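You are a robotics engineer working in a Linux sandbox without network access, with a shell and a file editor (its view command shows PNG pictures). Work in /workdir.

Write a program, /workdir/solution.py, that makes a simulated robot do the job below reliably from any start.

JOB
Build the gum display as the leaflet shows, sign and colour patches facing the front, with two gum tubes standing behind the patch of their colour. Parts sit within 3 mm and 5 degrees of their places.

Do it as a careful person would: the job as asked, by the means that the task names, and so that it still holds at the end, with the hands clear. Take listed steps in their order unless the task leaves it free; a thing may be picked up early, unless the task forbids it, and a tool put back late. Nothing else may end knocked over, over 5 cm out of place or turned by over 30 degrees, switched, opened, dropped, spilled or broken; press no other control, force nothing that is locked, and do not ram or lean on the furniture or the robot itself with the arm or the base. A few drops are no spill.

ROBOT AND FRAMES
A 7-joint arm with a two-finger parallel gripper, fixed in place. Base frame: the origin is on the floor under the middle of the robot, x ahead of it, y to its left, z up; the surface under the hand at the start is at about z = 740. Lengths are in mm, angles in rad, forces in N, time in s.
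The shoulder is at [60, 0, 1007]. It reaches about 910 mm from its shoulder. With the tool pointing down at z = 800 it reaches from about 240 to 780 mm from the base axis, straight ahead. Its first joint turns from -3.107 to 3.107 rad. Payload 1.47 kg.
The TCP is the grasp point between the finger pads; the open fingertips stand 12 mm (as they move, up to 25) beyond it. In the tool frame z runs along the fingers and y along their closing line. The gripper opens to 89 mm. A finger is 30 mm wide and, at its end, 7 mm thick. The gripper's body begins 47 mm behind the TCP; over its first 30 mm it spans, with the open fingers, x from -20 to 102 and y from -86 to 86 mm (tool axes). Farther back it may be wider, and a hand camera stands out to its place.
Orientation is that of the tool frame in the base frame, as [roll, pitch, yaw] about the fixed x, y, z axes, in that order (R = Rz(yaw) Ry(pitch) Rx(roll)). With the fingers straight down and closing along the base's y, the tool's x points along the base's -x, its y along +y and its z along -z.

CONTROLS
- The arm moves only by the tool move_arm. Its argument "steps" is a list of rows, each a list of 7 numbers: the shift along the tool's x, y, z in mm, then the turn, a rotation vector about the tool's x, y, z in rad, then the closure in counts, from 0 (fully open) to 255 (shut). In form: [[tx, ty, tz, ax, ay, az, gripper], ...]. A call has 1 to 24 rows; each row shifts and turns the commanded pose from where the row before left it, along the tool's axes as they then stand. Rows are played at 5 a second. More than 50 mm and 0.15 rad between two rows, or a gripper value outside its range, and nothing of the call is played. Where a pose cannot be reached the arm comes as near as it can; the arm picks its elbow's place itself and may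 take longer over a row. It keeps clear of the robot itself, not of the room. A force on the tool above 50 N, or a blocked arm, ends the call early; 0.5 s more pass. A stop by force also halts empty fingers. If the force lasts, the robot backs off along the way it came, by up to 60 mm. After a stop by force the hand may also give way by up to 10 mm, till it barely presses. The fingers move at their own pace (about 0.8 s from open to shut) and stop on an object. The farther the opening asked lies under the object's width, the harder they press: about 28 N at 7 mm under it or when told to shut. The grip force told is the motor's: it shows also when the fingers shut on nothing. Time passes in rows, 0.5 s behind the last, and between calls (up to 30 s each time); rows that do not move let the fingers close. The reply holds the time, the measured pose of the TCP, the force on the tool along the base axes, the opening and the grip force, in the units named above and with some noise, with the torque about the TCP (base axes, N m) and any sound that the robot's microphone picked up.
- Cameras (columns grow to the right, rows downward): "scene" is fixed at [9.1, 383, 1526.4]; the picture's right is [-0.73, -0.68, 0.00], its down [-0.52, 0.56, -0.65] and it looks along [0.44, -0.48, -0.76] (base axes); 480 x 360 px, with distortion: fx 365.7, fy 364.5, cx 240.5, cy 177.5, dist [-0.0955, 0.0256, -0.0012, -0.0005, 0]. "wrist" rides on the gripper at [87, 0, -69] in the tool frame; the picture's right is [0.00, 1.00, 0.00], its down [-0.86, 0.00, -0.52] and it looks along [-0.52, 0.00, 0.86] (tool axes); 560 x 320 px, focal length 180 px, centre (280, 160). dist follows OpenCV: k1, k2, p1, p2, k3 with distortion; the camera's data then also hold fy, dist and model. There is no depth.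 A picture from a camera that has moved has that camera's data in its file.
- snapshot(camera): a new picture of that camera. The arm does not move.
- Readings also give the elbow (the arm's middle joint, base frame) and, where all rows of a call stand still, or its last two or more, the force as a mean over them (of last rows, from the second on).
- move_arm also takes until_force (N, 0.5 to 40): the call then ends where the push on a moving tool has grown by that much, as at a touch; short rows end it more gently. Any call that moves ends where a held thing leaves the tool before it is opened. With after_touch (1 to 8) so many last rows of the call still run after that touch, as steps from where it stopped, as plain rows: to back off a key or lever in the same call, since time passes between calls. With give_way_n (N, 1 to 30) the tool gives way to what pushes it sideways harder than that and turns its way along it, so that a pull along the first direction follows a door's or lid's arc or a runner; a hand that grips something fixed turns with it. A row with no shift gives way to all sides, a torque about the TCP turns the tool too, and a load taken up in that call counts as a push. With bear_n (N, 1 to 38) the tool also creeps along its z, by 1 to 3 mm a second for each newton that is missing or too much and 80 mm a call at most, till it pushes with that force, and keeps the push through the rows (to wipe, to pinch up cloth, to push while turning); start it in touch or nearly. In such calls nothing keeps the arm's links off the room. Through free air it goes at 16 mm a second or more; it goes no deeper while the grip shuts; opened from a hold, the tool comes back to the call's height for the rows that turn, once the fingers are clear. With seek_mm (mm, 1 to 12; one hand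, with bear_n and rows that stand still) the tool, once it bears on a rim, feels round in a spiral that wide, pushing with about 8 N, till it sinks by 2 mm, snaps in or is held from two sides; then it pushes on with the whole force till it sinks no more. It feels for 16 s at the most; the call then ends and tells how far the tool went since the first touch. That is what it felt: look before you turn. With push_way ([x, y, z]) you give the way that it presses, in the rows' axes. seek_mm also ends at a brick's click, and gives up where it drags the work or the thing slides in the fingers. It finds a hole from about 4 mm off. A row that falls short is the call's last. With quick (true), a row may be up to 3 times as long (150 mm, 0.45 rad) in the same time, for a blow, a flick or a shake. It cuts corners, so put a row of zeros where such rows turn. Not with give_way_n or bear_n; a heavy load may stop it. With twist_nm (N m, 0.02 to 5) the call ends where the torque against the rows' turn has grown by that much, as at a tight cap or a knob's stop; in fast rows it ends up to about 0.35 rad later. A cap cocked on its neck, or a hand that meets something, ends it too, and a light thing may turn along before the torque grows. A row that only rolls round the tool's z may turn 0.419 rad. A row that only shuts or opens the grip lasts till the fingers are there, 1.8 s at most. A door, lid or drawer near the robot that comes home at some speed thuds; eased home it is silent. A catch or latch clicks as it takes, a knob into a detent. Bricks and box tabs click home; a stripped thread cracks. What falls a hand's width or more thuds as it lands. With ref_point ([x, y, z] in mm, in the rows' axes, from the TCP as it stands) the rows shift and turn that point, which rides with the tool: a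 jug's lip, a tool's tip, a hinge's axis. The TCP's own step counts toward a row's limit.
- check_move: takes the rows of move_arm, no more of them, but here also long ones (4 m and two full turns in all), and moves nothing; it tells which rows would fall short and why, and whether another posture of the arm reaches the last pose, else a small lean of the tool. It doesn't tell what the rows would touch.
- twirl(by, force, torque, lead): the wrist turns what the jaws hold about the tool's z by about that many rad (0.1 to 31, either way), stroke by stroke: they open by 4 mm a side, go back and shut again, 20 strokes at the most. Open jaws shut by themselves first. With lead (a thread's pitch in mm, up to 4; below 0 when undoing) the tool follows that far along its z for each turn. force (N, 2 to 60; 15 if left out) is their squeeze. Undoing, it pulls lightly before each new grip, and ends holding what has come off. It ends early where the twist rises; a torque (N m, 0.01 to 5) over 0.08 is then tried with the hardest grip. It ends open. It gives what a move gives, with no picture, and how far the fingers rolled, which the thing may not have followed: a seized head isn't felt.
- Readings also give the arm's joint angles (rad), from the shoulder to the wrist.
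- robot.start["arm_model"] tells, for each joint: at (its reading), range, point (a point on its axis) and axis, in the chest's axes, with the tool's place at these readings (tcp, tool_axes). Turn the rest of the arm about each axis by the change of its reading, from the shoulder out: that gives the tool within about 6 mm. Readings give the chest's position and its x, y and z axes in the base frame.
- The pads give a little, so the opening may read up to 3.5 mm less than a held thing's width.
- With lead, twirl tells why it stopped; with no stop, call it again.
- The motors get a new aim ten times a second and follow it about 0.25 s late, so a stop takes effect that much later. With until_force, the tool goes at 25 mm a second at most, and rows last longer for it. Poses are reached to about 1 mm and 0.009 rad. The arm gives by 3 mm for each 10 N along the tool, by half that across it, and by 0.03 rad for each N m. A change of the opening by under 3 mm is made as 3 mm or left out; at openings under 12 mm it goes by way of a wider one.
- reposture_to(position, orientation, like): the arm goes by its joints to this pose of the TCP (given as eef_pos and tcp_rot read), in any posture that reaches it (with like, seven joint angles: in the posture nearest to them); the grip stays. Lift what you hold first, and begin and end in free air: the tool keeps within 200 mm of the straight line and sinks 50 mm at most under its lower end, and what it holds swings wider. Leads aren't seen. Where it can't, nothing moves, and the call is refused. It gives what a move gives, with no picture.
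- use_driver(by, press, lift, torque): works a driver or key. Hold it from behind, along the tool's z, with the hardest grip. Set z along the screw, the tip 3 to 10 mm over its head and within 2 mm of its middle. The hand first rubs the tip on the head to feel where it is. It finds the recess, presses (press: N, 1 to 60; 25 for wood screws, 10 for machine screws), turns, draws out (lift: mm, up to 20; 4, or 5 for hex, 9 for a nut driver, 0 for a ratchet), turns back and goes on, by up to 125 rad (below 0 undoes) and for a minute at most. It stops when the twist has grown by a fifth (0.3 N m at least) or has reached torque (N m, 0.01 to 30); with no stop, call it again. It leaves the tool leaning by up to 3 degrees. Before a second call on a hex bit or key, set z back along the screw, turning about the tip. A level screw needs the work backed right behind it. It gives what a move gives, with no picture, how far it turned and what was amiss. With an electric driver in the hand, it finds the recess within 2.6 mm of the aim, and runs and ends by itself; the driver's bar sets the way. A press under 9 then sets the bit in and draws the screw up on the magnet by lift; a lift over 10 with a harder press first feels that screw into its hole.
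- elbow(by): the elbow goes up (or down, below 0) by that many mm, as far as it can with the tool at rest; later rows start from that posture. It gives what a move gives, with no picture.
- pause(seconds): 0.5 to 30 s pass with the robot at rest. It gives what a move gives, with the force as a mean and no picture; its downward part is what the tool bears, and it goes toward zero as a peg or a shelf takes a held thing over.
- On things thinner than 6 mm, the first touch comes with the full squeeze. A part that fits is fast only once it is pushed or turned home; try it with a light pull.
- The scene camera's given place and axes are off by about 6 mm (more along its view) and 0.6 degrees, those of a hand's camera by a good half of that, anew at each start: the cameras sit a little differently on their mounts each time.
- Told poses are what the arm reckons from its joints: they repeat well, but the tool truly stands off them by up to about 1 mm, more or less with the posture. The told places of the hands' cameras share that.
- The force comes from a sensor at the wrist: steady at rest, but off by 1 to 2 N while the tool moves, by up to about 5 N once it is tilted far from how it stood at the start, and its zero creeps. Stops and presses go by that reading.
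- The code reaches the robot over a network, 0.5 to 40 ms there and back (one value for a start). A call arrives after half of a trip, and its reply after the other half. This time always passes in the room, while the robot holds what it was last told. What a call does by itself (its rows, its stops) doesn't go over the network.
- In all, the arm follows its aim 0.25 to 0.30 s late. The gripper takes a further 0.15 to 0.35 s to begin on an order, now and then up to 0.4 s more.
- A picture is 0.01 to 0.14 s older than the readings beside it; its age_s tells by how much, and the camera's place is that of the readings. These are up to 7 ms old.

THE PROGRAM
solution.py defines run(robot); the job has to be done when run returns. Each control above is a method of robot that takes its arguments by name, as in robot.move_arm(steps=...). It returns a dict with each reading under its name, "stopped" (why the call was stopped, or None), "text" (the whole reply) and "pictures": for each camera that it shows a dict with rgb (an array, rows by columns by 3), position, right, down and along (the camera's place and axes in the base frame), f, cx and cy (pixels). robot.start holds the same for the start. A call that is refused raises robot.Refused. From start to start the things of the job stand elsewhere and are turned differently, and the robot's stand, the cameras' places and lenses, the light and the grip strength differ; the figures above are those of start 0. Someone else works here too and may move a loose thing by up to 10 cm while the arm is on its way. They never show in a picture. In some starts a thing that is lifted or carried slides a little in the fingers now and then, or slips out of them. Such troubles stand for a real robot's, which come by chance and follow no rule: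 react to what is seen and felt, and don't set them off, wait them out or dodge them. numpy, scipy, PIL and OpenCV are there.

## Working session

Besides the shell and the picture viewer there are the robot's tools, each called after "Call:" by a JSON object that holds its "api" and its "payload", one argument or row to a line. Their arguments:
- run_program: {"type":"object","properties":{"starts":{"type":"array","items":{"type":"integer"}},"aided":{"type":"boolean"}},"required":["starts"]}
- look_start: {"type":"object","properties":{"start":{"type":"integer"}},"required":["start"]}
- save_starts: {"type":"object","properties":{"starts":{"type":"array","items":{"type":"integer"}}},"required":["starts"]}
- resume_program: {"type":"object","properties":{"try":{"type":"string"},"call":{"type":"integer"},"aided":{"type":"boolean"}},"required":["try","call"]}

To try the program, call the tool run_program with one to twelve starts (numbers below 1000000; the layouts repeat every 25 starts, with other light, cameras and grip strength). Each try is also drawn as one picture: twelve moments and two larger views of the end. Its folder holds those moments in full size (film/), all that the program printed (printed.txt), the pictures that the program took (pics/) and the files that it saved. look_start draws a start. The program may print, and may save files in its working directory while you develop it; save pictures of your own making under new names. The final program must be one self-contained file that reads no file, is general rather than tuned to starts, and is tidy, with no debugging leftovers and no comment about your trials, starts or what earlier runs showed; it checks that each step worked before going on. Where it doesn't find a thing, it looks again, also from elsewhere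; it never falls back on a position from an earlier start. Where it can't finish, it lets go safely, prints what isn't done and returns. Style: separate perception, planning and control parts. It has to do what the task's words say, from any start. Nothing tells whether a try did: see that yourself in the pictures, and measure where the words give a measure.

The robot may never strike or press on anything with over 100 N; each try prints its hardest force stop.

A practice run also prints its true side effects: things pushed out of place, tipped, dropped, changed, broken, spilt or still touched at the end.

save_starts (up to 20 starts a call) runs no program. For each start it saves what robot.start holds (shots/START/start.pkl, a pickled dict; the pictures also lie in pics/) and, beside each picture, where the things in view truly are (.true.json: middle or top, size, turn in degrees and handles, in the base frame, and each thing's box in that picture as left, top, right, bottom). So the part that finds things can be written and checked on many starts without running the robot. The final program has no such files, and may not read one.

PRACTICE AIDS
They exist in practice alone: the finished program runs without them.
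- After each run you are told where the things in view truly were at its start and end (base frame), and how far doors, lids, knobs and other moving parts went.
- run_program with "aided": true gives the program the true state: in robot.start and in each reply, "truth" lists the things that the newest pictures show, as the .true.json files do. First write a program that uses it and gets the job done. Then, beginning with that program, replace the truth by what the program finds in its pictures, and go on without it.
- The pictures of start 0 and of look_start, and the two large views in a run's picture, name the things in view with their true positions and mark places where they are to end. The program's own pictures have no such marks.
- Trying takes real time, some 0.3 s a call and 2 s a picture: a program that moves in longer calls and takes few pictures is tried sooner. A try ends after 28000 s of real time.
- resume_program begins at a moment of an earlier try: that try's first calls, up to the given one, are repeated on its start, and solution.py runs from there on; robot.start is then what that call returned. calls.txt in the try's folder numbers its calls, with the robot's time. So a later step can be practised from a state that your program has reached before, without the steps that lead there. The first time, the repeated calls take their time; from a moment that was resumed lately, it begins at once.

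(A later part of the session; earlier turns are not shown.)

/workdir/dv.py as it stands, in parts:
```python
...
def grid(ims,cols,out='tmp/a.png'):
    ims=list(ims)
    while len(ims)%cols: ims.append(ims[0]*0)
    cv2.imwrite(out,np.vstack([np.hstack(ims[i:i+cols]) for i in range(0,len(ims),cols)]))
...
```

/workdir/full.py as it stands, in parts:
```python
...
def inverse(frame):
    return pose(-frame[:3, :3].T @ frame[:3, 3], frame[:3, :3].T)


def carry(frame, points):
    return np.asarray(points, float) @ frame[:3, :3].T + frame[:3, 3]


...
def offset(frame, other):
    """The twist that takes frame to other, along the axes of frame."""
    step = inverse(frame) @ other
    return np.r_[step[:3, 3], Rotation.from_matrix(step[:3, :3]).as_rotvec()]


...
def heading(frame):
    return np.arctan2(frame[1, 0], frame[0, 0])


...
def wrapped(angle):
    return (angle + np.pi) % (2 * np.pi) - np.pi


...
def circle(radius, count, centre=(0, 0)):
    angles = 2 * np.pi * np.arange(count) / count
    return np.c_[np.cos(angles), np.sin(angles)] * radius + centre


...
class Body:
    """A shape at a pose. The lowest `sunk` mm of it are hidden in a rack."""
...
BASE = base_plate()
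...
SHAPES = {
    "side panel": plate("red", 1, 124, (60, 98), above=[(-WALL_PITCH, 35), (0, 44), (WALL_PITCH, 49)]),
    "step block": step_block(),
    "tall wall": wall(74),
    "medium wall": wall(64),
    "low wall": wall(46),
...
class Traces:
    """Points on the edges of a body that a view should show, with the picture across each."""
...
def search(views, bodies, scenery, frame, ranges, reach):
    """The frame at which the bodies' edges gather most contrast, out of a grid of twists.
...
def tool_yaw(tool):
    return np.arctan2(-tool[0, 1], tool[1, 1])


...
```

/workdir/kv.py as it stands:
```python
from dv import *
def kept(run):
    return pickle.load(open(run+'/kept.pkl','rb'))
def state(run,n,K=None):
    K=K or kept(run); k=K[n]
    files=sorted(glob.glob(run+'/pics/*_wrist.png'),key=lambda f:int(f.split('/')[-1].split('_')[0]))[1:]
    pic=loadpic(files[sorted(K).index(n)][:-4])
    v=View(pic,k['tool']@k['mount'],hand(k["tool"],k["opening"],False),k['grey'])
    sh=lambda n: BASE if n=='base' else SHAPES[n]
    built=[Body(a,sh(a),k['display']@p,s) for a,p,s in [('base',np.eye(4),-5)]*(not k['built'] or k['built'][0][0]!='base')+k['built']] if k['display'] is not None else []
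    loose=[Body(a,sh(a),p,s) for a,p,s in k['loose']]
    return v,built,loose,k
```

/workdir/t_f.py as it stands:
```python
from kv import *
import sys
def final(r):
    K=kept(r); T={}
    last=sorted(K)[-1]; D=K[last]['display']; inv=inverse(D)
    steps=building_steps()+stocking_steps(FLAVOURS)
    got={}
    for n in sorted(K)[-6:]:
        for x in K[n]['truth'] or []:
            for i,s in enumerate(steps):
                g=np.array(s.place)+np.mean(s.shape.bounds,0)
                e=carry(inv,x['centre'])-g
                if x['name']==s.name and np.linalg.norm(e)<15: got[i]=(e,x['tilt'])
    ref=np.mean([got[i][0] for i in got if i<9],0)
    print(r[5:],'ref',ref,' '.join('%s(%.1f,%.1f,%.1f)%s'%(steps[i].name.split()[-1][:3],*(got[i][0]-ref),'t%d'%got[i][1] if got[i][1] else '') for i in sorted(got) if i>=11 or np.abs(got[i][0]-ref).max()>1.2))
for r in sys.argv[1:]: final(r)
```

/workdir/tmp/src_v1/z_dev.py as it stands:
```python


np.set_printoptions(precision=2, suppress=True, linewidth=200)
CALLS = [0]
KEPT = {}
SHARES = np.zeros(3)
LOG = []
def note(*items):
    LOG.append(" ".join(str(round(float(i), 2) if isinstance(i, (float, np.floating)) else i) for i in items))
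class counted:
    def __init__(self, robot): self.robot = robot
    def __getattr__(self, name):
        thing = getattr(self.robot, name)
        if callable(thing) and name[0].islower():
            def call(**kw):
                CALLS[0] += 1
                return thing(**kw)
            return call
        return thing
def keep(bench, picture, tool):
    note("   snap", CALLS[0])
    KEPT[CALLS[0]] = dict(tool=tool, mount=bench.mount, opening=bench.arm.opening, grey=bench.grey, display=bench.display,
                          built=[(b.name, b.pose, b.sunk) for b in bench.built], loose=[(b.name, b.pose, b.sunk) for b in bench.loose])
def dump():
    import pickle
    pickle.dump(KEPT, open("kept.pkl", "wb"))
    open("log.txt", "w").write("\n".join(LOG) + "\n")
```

```bash
cd /workdir; export OMP_NUM_THREADS=1 OPENBLAS_NUM_THREADS=1; python rs.py runs/030_*; python t_f.py runs/030_*
```

```text
## runs/030_start18 lane divider: it slipped out of the fingers | sign post: it slipped out of the fingers | sign post: things had to be moved before it could be taken the right way
 |panel@64 g11.8 PR0.9:11.9 PR-0.9:13.4 PR1.8:0.8  |panel@92 g11.9 PR0.9:14.8 PR-0.9:13.8 PR1.8:13.8 PR-1.8:13.4 PR2.7:-0.2  |step block@129  |tall wall@151 D(-0.1,0.0,0)0.62  |medium wall@177  |low wall@199 D(-0.2,0.0,2)0.60  |divider@227  |divider@251 g23.3 SEEK0.2(-1.1,-0.4)  |divider@279 DROPPED at [646.7 211.9 929.1] from [632.14 191.75 753.08] F(-14,-266,-18|0,-0,0)  |sign post@328 DROPPED at [ 349.3 554.9 1045.4] from [349.15 554.71 752.9 ] F(47,188,-23|-2,-2,-2) g-4.6 SETBACK things had to be moved before it could be taken the  F(45,191,-22|0,-0,-1) g-3.9 PRESS True 0.31  |sign post@416  |header sign@437  |teal@464 SLID13.5 SLID10.8 SLID4.0 g-7.1 p(1.3,0.1)0.74  |orange@495 SLID9.5 SLID20.0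 SLID18.2 g-17.9  |purple@528  |white@552 SLID2.0 SLID2.5  |teal@583  |orange@612  |purple@636  |white@665 SLID1.8 SLID1.8  |header sign@698  |teal@702  |orange@706  |purple@709 p(-0.2,-0.1)0.53  |white@712  |teal@715  |orange@718  |purple@721 p(1.4,0.1)0.87 SET RIGHT [1.4 0.09] True  |white@738
## runs/030_start19 lane divider: the arm was stopped on its way | lane divider: the arm was stopped on its way | lane divider: the fingers did not close on it | lane divider: the arm was stopped on its way | lane divider: the arm was stopped on its way | lane divider: the fingers did not close on it | lane divider: things had to be moved before it could be taken the right way
 |panel@61 g11.5 PR0.9:0.8  |panel@89 SLID5.0 SLID4.8 PRESS True 1.21  |step block@134 D(0.1,0.1,-9)0.64 D(-0.0,0.5,1)0.65  |tall wall@161  |medium wall@182  |low wall@205 SLID2.0 SLID2.2 PRESS True 0.23  |divider@237  |divider@263  |divider@288 SETBACK the arm was stopped on its way F(-16,-267,25|0,0,-179) SETBACK the arm was stopped on its way SETBACK the fingers did not close on it SETBACK the arm was stopped on its way SETBACK the arm was stopped on its way F(-3,-266,0|0,0,-180) SETBACK the fingers did not close on it F(-5,-264,-20|1,4,-180) g-2.5 SETBACK things had to be moved before it could be taken the  F(-160,-60,-22|-0,-0,-90)  |sign post@479  |sign post@507  |header sign@531 g20.2 SEEK15.0(-0.3,5.6) g2.3  |teal@596 p(1.1,0.5)0.89  |orange@627 SLID19.2 SLID20.0 g-19.3 p(1.5,0.3)0.54 SET RIGHT [1.49 0.29] True p(1.4,-1.0)0.63 SET RIGHT [ 1.45 -1.04] True p(0.3,-0.1)0.52  |purple@688  |white@717  |teal@741 SLID1.5 SLID1.5 p(0.4,0.6)0.56  |orange@769  |purple@796 g5.5  |white@825 SLID8.2 SLID8.5 g-8.2  |header sign@853  |teal@860 p(1.2,0.7)0.75 SET RIGHT [1.24 0.67] True p(0.7,0.3)0.55  |orange@882 p(0.6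,0.2)0.52  |purple@885 p(0.6,-0.1)0.51  |white@888  |teal@891 p(1.3,0.8)0.94 SET RIGHT [1.3 0.79] True p(1.1,-0.2)0.96  |orange@907  |purple@910  |white@913
## runs/030_start3 side panel: it does not sit in its place | side panel: things had to be moved before it could be taken the right way | side panel: it does not sit in its place | side panel: things had to be moved before it could be taken the right way
 |panel@61 g12.8 PR0.9:12.5 PR-0.9:12.4 PR1.8:10.9 PR-1.8:10.8 PR2.7:9.7 PR-2.7:9.8 PR3.6:9.8 PR-3.6:10.3 PR0.0:10.0 SEEK8.9(-1.5,-2.5) SLID5.2 SLID5.2 D(-0.5,3.4,-3)0.83 g3.9 PRESS True 10.15 SETBACK it does not sit in its place F(8,-95,-5|0,-7,0) SETBACK things had to be moved before it could be taken the  F(-10,-194,-18|0,-0,0) SLID7.0 SLID8.0 D(0.2,-0.1,1)0.66 g11.4 SLID7.0 PR0.9:-0.3 PRESS True 2.11  |panel@206 D(-0.9,-0.7,-3)0.69 g12.3 PR0.9:12.1 PR-0.9:7.3 SEEK6.1(-0.6,-0.8) SLID3.2 SLID3.2 g3.2 p(-0.2,0.3)0.53 PRESS True 9.88 SETBACK it does not sit in its place F(9,96,-5|-0,-7,-0) g4.4 SETBACK things had to be moved before it could be taken the  F(-24,1,0|0,-0,-0) g13.2 PR0.9:12.1 PR-0.9:13.9 PR1.8:11.6 PR-1.8:13.6 PR2.7:0.0  |step block@341  |tall wall@366  |medium wall@393 p(0.2,-1.3)0.89  |low wall@419  |divider@450 g24.0 SEEK-0.1(-2.0,1.6)  |divider@477  |divider@503 SLID24.0 SLID24.0 PRESS True 1.04  |sign post@532  |sign post@552  |header sign@574  |teal@606  |orange@632 SLID13.5 SLID9.8 SLID13.5 g-12.9  |purple@662  |white@688  |teal@717  |orange@743 SLID3.0 SLID3.0  |purple@776  |white@801 SLID8.5 SLID9.2 g-8.1  |header sign@828 p(0.1,1.1)0.93  |teal@832 p(-0.1,0.1)0.61  |orange@836  |purple@839  |white@842  |teal@845  |orange@848  |purple@851  |white@854
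## runs/030_start7 
 |panel@61 g11.9 PR0.9:11.7 PR-0.9:13.6 PR1.8:0.5  |panel@89 SLID8.2 SLID8.2 g10.8 SLID8.0 PR0.9:-0.9 PRESS True 1.76  |step block@122 g4.3 PRESS True 1.18  |tall wall@148  |medium wall@170  |low wall@196  |divider@224  |divider@250 SLID1.5  |divider@282 p(-0.3,0.1)0.60  |sign post@309  |sign post@331 D(-2.0,-0.5,19)0.85  |header sign@351  |teal@383  |orange@408 SLID18.0 SLID18.0 g-17.6 p(0.9,0.9)0.59  |purple@438 SLID16.0 SLID15.2 g-15.3 p(1.1,-0.3)0.70  |white@469  |teal@494 p(0.2,-0.2)0.60  |orange@521 D(-0.1,0.1,-2)0.62 p(-1.0,0.7)0.78  |purple@548 g2.1  |white@573  |header sign@598 p(0.0,1.1)0.93  |teal@602  |orange@606 p(1.4,0.7)0.69 SET RIGHT [1.37 0.69] True  |purple@623 p(1.1,-0.5)0.53  |white@626  |teal@629 p(1.3,-0.1)0.87  |orange@632 p(-1.1,0.7)0.87 SET RIGHT [-1.15 0.68] True D(0.1,0.1,0)0.69 p(1.2,-0.2)0.82  |purple@648  |white@651
030_start18 ref [0.27 0.01 0.09] sig(0.7,-0.1,-0.0) tub(1.1,0.1,-0.0) tub(-0.3,1.0,-0.0) tub(0.3,0.9,-0.0) tub(0.3,0.3,-0.0)
030_start19 ref [-0.93 -0.18 -0.56] sig(0.4,-0.1,-0.0) tub(0.1,-0.6,-0.0) tub(-0.6,-0.5,-0.0) tub(0.0,-0.6,-0.0) tub(-0.7,-0.5,-0.0)
030_start3 ref [-0.19  0.75  0.81] pan(1.3,0.4,0.0) sig(1.0,0.5,-0.0) tub(-1.0,0.5,-0.0) tub(-0.3,1.0,-0.0) tub(-2.0,-0.2,-0.0) tub(-0.3,-0.7,-0.0)
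030_start7 ref [-1.84  0.63 -0.27] sig(0.1,0.0,-0.0) tub(-0.4,-0.7,-0.0) tub(-1.0,-0.6,-0.0) tub(0.2,-0.2,-0.0) tub(0.3,-0.7,-0.0)
```

```bash
cd /workdir; export OMP_NUM_THREADS=1 OPENBLAS_NUM_THREADS=1; for r in 030_start3 030_start18; do echo $r; awk '/===== side panel/{c++} c==1' runs/$r/log.txt | grep -v "^    [a-z]" | cut -c1-150 | head -24; done; cat > t_pa.py <<'E'
from kv import *
import sys,re
for r in sys.argv[1:]:
    K=kept(r); o=[]
    for n in sorted(K):
        k=K[n]
        if k['held'] and k['held'][0]=='side panel' and k['truth']:
            D=k['display']; est=carry(k['tool']@k['held'][1],SHAPES['side panel'].middle)
            T=[x for x in k['truth'] if x['name']=='side panel']; t=min(T,key=lambda x:np.linalg.norm(np.array(x['centre'])-est))
            print(r[5:],n,'true-est',(np.array(t['centre'])-est)@D[:3,:3],'tilt',t['tilt'],'est tilt',np.degrees(offset(D,k['tool']@k['held'][1])[3:]), 'in display',carry(inverse(D),t['centre']))
    k=K[sorted(K)[-1]]; print('   final', [carry(inverse(K[sorted(K)[20]]['display']),x['centre']) for x in k['truth'] if x['name']=='side panel'])
E
python t_pa.py runs/030_start{3,18,7}
```

```text
030_start3
===== side panel [  0. -95. -14.] call 61
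grasp 63 [ 5.    0.   73.15] width 5.0 from [ 0.  0. -1.] to [-0. -0. -1.] [0. 0. 1.] [15. 15.]
   snap 65
   see side panel [-0.7   0.58  0.01 -0.47  0.32 -7.98] 0.88 59 61 [0.8  0.96 0.95]
   see orange gum tube [-1.09 -0.15  0.01 -0.16 -0.27 -0.  ] 0.83 18 19 [0.75 0.94 0.9 ]
   see white gum tube [ 0.5   0.64 -0.    0.28 -0.34 -0.  ] 0.86 37 41 [0.91 0.83 0.88]
   see teal gum tube [-0.05 -0.19 -0.   -0.    0.   -0.  ] 0.69 7 7 [0.5  0.89 0.89]
   see purple gum tube [-0.14 -0.08  0.   -0.05 -0.02 -0.  ] 0.64 10 12 [0.5  0.79 0.79]
   see white gum tube [0. 0. 0. 0. 0. 0.] 0.0 0 0 [0.5  0.79 0.79]
   at grasp [ 0.29  0.86  0.8  -1.17 -0.31  0.96]
   closed 5.1 19.6 [-0.1, 0.3, 0.5]
   snap 69
   held [ 0.91  0.04  0.02 -2.73  0.04 -5.72] 0.8 64
   snap 74
   slide 0.0 0.87 0.0
   display [ 0.73 -0.14  0.  ] 1.01 0.9 317
   held [ 0.01 -0.15  0.01  0.56 -0.03 -2.58] 0.77 66
   stopped: 77 stopped in row 6: touch [ 501.7 -190.4  841.4] [-0.6, -0.4, -0.1] 4.8
   gap 12.79 [-0.6, -0.4, -0.1] [  0.07   0.23 -12.79   0.58   0.33   0.28]
   snap 78
   slide 0.0 0.68 0.0
   stopped: 80 stopped in row 4: touch [ 501.5 -190.3  841.1] [-0.2, 0.2, 0.2] 4.8
   PROBE 0.9 12.49 [ -0.13   0.13 -12.49   0.58  -0.67   0.28]
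   stopped: 82 stopped in row 5: touch [ 503.2 -190.4  841. ] [0.0, 0.0, -0.1] 4.8
030_start18
===== side panel [  0. -95. -14.] call 64
grasp 66 [ 5.    0.   73.15] width 5.0 from [-0.  0. -1.] to [-0. -0. -1.] [0. 0. 1.] [15. 15.]
   snap 68
   see side panel [-0.35 -0.47  0.01 -0.8   0.1  -0.37] 0.74 64 65 [0.5  0.5  0.97]
   see teal gum tube [ 0.22 -0.36  0.   -0.02 -0.01  0.  ] 0.69 6 6 [0.5  0.88 0.88]
   see orange gum tube [-0.1  -0.22 -0.    0.14 -0.15 -0.  ] 0.84 29 30 [0.92 0.75 0.94]
   see purple gum tube [0. 0. 0. 0. 0. 0.] 0.25 0 2 [0.5  0.5  0.25]
   see white gum tube [-0.57 -0.8   0.01  0.88  0.43 -0.  ] 0.96 57 58 [0.94 0.94 0.97]
   at grasp [ 0.37  0.5   0.63 -3.7  -1.52  2.01]
   closed 4.8 26.4 [-0.8, 0.1, -0.4]
   snap 72
   held [ 0.49 -0.1   0.01 -3.89 -0.13  2.59] 0.82 71
   snap 77
   slide 0.0 0.94 0.0
   display [-0.16  0.33  0.  ] 0.43 0.9 319
   held [-0.01 -0.14  0.01 -1.19 -0.1   2.07] 0.79 72
   stopped: 81 stopped in row 6: touch [523.5 325.8 841.1] [-0.6, -0.2, -1.3] 4.8
   gap 11.79 [-0.6, -0.2, -1.3] [ -0.57   0.01 -11.79   1.48  -2.7   -0.72]
   snap 82
   slide 0.0 0.91 0.0
   stopped: 84 stopped in row 5: touch [523.5 325.7 841.2] [-0.5, 0.1, -0.9] 4.8
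   PROBE 0.9 11.89 [ -0.64   0.08 -11.88   1.48  -2.7   -0.72]
   stopped: 86 stopped in row 4: touch [524.5 326.5 842.7] [-1.0, -0.4, -0.6] 4.8
   PROBE -0.9 13.39 [  0.63   0.23 -13.39   1.48  -2.7   -0.72]
030_start3 74 true-est [2.29 0.38 0.14] tilt 0 est tilt [ 0.07 -0.03 -0.33] in display [  2.7  -94.87  56.81]
030_start3 78 true-est [1.9  0.45 1.03] tilt 0 est tilt [ 0.03 -0.02 -0.02] in display [  1.99 -94.73  48.81]
030_start3 103 true-est [ 0.87 -0.29 -1.59] tilt 6 est tilt [ 0.09  0.15 -0.13] in display [  0.99 -94.74  55.81]
030_start3 106 true-est [ 0.99 -0.23  3.89] tilt 7 est tilt [ 0.18 -0.02  0.02] in display [  0.99 -94.74  60.81]
030_start3 145 true-est [ 0.05  0.22 -0.27] tilt 0 est tilt [-0.07  0.44  0.78] in display [ -11.94 -194.61   53.81]
030_start3 182 true-est [ 1.83 -0.12 -4.8 ] tilt 1 est tilt [-0.03  0.05 -0.2 ] in display [  2.19 -94.48  52.81]
030_start3 185 true-est [ 1.22 -0.03  2.1 ] tilt 1 est tilt [-0.03  0.05 -0.2 ] in display [  2.19 -94.48  59.81]
030_start3 194 true-est [1.49 0.36 2.46] tilt 1 est tilt [ 0.14 -0.07  0.18] in display [  0.99 -95.38  48.81]
030_start3 221 true-est [1.95 0.25 1.11] tilt 0 est tilt [ 0.1  -0.01 -0.35] in display [ 2.68 95.54 58.81]
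030_start3 230 true-est [1.4  0.17 0.51] tilt 1 est tilt [ 0.2  -0.01  0.27] in display [ 0.61 95.21 47.81]
030_start3 241 true-est [1.65 0.28 1.32] tilt 7 est tilt [-0.14 -0.12 -0.07] in display [ 1.61 95.22 58.81]
030_start3 244 true-est [1.5  0.07 4.97] tilt 7 est tilt [-0.13 -0.13 -0.01] in display [ 1.61 95.22 61.81]
030_start3 282 true-est [ 0.36  0.27 -3.01] tilt 1 est tilt [-0.14  0.09  0.26] in display [-24.65  -0.43  59.81]
030_start3 318 true-est [2.25 0.37 0.38] tilt 0 est tilt [-0.13  0.01 -0.07] in display [ 2.24 94.89 56.81]
030_start3 327 true-est [ 2.   -0.35  0.56] tilt 0 est tilt [-0.    0.13  0.3 ] in display [ 2.08 95.   48.81]
   final [array([  0.68, -90.89,  35.81]), array([ 0.34, 99.12, 35.84])]
030_start18 77 true-est [ 0.63  0.46 -0.89] tilt 0 est tilt [ 0.03  0.02 -0.05] in display [  0.65 -95.43  56.09]
030_start18 82 true-est [ 0.73 -0.12 -0.71] tilt 0 est tilt [0.09 0.15 0.04] in display [  0.12 -95.03  46.09]
030_start18 106 true-est [ 0.49  0.78 -1.01] tilt 0 est tilt [ 0.23 -0.02  0.08] in display [ 0.55 95.   56.09]
030_start18 115 true-est [ 0.66 -0.05 -0.85] tilt 0 est tilt [0.14 0.22 0.02] in display [ 0.14 94.96 46.09]
   final [array([ -0.05, -94.71,  35.09]), array([ 0.92, 94.79, 35.13])]
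030_start7 74 true-est [-0.05  0.92 -0.45] tilt 0 est tilt [-0.07 -0.03 -0.1 ] in display [  0.69 -94.41  56.73]
030_start7 79 true-est [ 0.48  0.92 -0.18] tilt 0 est tilt [-0.19  0.09  0.19] in display [ -0.3  -94.17  46.73]
030_start7 103 true-est [ 0.13  0.46 -6.91] tilt 1 est tilt [-0.06 -0.06  0.24] in display [ 0.68 95.15 49.73]
030_start7 106 true-est [0.4  0.53 1.43] tilt 1 est tilt [-0.06  0.05  0.24] in display [ 0.68 95.15 57.73]
030_start7 111 true-est [-0.33  0.14  1.96] tilt 1 est tilt [-0.09 -0.23 -0.11] in display [ 0.13 95.66 47.73]
   final [array([ -0.72, -94.41,  34.73]), array([-1.75, 95.09, 34.79])]
```

```bash
cd /workdir; export OMP_NUM_THREADS=1 OPENBLAS_NUM_THREADS=1; cat > t_pb.py <<'E'
from kv import *
import sys,re
name=sys.argv[1]; S=SHAPES[name]; R=[]
for r in sys.argv[2:]:
    K=kept(r); N=sorted(K)
    if not K[N[5]]['truth']: continue
    L=open(r+'/log.txt').read().split('===== ')[1:]
    for sec in L:
        if not sec.startswith(name) or 'SLID' in sec or 'DROP' in sec or 'SETBACK' in sec: continue
        place=np.array([float(x) for x in re.findall(r'-?\d+\.?\d*',sec.split('call')[0])])
        sn=[int(x) for x in re.findall(r'snap (\d+)',sec)]
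        if any(float(x)>1.4 for x in re.findall(r'slide (\S+)',sec)): continue
        hv=[n for n in sn if K[n]['held']]
        if not hv: continue
        k=K[hv[0]]; after=K[sn[-1]]; D=after['display']
        est=carry(k['tool']@k['held'][1],S.middle)
        near=lambda k,p:np.array(min([x['centre'] for x in k['truth'] if x['name']==name] or [[0,0,0]],key=lambda c:np.linalg.norm(np.array(c)-p)))
        d1=(near(k,est)-est)@D[:3,:3]; g=carry(D,place+S.middle); d2=(near(after,g)-g)@D[:3,:3]
        pk=K[sn[0]]; g0=[carry(p,S.middle) for a,p,_ in K[sn[0]]['loose'] if a==name]; g0=min(g0,key=lambda c:np.linalg.norm(c-pk['tool'][:3,3])); d0=(near(pk,g0)-g0)@D[:3,:3]
        see=re.search(r'see '+name+r' \[\s*(\S+)',sec).group(1); held=re.findall(r'held \[\s*(\S+)',sec); disp=re.search(r'display \[\s*(\S+)',sec).group(1)
        pr=re.findall(r'PROBE (\S+)',sec); yaw=np.degrees(wrapped(tool_yaw(k['tool'])-heading(D)))
        print(r[5:],place[:2],'yaw%4.0f'%yaw,'rack',d0[:2].round(1),'held',d1.round(1),'disp',d2.round(1),'diff %.1f'%(d1-d2)[0],'see',see,'h',held,'d',disp,pr[-1:])
        if np.abs(d1).max()<5 and np.abs(d2).max()<5: R.append(np.r_[d0,d1,d2,d1-d2])
print(np.mean(R,0),'\n',np.std(R,0))
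E
python t_pb.py "side panel" runs/028_* runs/030_*
```

```text
028_start16 [  0. -95.] yaw 180 rack [0.5 0.4] held [-0.7 -0.2 -0.5] disp [-0.1  0.1  0.2] diff -0.6 see 0.15 h ['-0.26', '0.06'] d 0.69 []
028_start16 [ 0. 95.] yaw-180 rack [1.3 0.4] held [-0.5  0.  -0.2] disp [-0.3  0.9  0.2] diff -0.2 see -0.3 h ['-1.46', '-0.01'] d 0.55 ['0.9']
028_start23 [  0. -95.] yaw 180 rack [-0.2 -0.7] held [-0.7  0.2 -1.6] disp [-0.9  0.  -0.6] diff 0.2 see 0.21 h ['-0.09', '0.03'] d 0.45 ['0.9']
028_start3 [ 0. 95.] yaw-180 rack [1.5 1.5] held [1.1 0.3 1.4] disp [0.2 0.9 1.4] diff 0.8 see 0.04 h ['-0.27', '-0.'] d -1.65 ['0.9']
028_start4 [  0. -95.] yaw-180 rack [-0.1 -0.1] held [-0.1 -0.9 -0.9] disp [-0.4 -1.5  0.2] diff 0.3 see -0.2 h ['0.32', '0.'] d 0.59 []
030_start18 [  0. -95.] yaw 180 rack [-0.3 -0.6] held [ 0.6  0.5 -0.9] disp [ 0.1 -0.   0.1] diff 0.5 see -0.35 h ['0.49', '-0.01'] d -0.16 ['1.8']
030_start18 [ 0. 95.] yaw 180 rack [-1.6  1.1] held [ 0.5  0.8 -1. ] disp [-0.6  0.7  0.1] diff 1.1 see -1.81 h ['0.2', '0.02'] d 1.11 ['2.7']
030_start19 [  0. -95.] yaw 180 rack [-1.  -0.1] held [-1.  -0.2 -1.1] disp [-1.4 -0.9 -0.6] diff 0.4 see 0.13 h ['0.04', '0.05'] d 0.56 ['0.9']
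030_start7 [  0. -95.] yaw 180 rack [-1.4  1.9] held [-0.1  0.9 -0.5] disp [-1.7  0.8 -0.3] diff 1.7 see -0.99 h ['-0.16', '-0.01'] d 0.99 ['1.8']
[-0.14  0.41 -0.35 -0.09  0.16 -0.58 -0.56  0.1   0.09  0.47  0.06 -0.67] 
 [1.04 0.85 0.65 0.66 0.52 0.79 0.63 0.79 0.54 0.64 0.5  0.38]
```

```bash
cd /workdir; export OMP_NUM_THREADS=1 OPENBLAS_NUM_THREADS=1; cat dv.py | head -50; cat > t_ov.py <<'E'
import sys
from kv import *
run=sys.argv[1]; K=kept(run); x0,y0,x1,y1,z=map(float,sys.argv[2].split(','))
ims=[]
for n in sys.argv[3:]:
    v,b,l,k=state(run,int(n),K)
    im=np.uint8(255*(v.rgb[:,:,::-1]/255)**.7)
    im=cv2.resize(im,None,fx=z,fy=z,interpolation=cv2.INTER_CUBIC)
    B=b+l+([Body(k['held'][0],SHAPES[k['held'][0]],k['tool']@k['held'][1])] if k['held'] else [])+([Body(k['stray'][0],SHAPES[k['stray'][0]],k['stray'][1])] if k['stray'] else [])
    for body in B:
        t=Traces(v,body,[x for x in B if x is not body],2,spacing=5)
        for p in t.places: cv2.circle(im,tuple(np.int32(np.round((p+.5)*z-.5))),1,(255,255,0) if body.shape is not BASE else (255,0,255),-1)
    im=im[::-1,::-1][int(y0*z):int(y1*z),int(x0*z):int(x1*z)].copy()
    cv2.putText(im,n,(10,30),0,.8,(0,255,255),2); ims.append(im)
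grid(ims,3 if len(ims)%3==0 else 2)
E
python t_ov.py runs/030_start3 200,0,360,320,3.2 65 69 74
```

```text
import json,glob,pickle,time
from full import *
np.set_printoptions(precision=2,suppress=True,linewidth=170)
def loadpic(path):
    c=json.load(open(path+'.json')); c['rgb']=cv2.imread(path+'.png')[:,:,::-1].copy(); return c
def draw(view,bodies,scenery=[],s=2,reach=1.5,flip=True):
    im=cv2.resize(np.uint8(255*(view.rgb[:,:,::-1]/255)**.8),None,fx=s,fy=s,interpolation=cv2.INTER_CUBIC)
    for t in trace_all([view],bodies,scenery,reach):
        m,ok=t.peaks(reach)
        for p,a,o,c in zip(t.places,m,ok,t.crowded):
            col=(255,0,255) if c else (0,255,0) if o and abs(a)<.7 else (0,255,255) if o else (255,255,0)
            cv2.circle(im,tuple(np.int32(((p+.5)*s-.5)*16)),12,col,-1,cv2.LINE_AA,4)
    return im[::-1,::-1].copy() if flip else im
def grid(ims,cols,out='tmp/a.png'):
    ims=list(ims)
    while len(ims)%cols: ims.append(ims[0]*0)
    cv2.imwrite(out,np.vstack([np.hstack(ims[i:i+cols]) for i in range(0,len(ims),cols)]))
def load_survey(d):
    L,display,mount,S=pickle.load(open(d+'/survey.pkl','rb'))
    V=[View(dict(rgb=rgb,f=f,cx=280,cy=160),pl,hand(t,88.8)) for rgb,f,pl,t in L]
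    ring=carry(display,[(x,y,-20) for x in (-95,-85,110,120) for y in range(-100,101,10)])
    g=np.median(np.vstack([pixels(v.rgb,p[i]) for v in V[:6] for p,i in [v.project(ring)] if i.any()]),axis=0)
    for v in V: v.grey=g
    return V,display,mount,g
```

View /workdir/tmp/a.png

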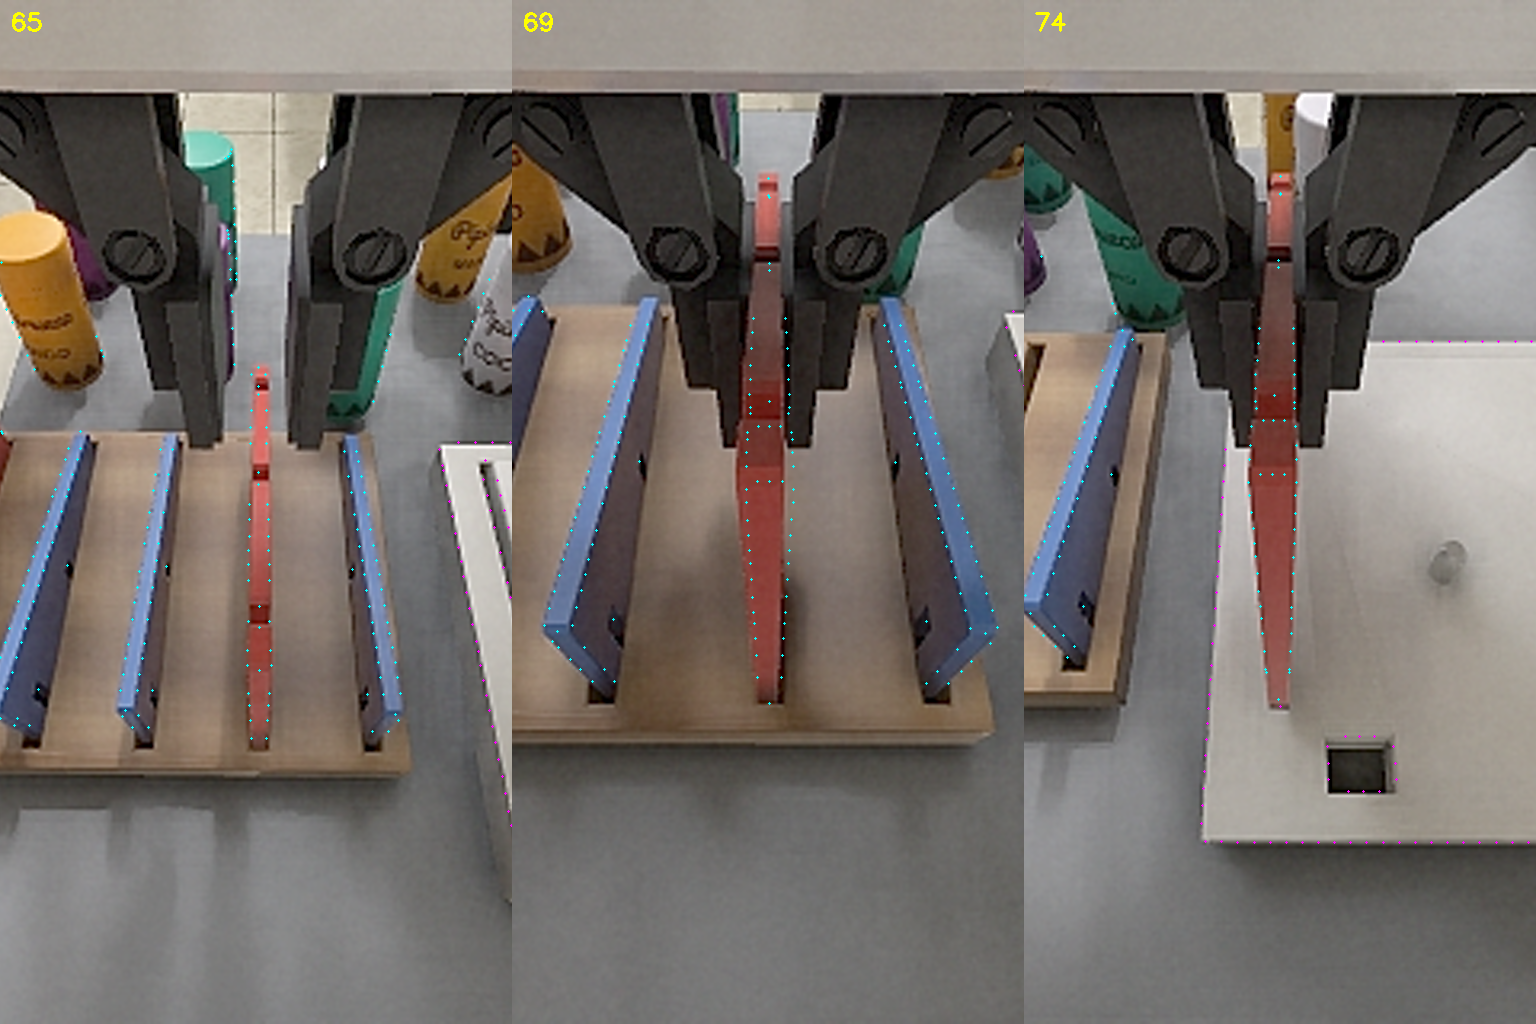

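```bash
cd /workdir && ls && wc -l src/*.py && cat build.sh
```

```text
ab.py
ba1.py
ba2.py
ba3.py
ba4.py
build.sh
devfit.py
devlib.py
dv.py
exp1.py
exp2.py
exp3.py
full.py
head_dev.py
kv.py
montage.py
pairs.py
pics
rs.py
runs
shots
solution.py
src
start0
sub.py
t_a.py
t_base.py
t_bias.py
t_c.py
t_d.py
t_e.py
t_f.py
t_fa.py
t_g.py
t_held.py
t_ov.py
t_p.py
t_pa.py
t_pb.py
t_pl.py
t_plan.py
t_s.py
t_s2.py
t_sl.py
t_sl2.py
t_sl3.py
t_sl4.py
t_survey.py
t_tm.py
t_tm2.py
t_tu.py
t_tv.py
t_v.py
t_z.py
tests.py
tmp
   455 src/a_model.py
   281 src/b_edges.py
   323 src/c_find.py
   379 src/d_plan.py
   165 src/e_arm.py
   285 src/f_bench.py
   328 src/g_job.py
    63 src/z_dev.py
  2279 total
#!/bin/bash
# dev build: full.py (with notes) -> solution.py ; "./build.sh final" strips the notes
cd /workdir; cat src/[a-g]_*.py > tmp/body.py
if [ "$1" = final ]; then grep -v '#DEV' tmp/body.py > solution.py; else cat tmp/body.py src/z_dev.py tests.py > full.py; cp full.py solution.py; fi
```

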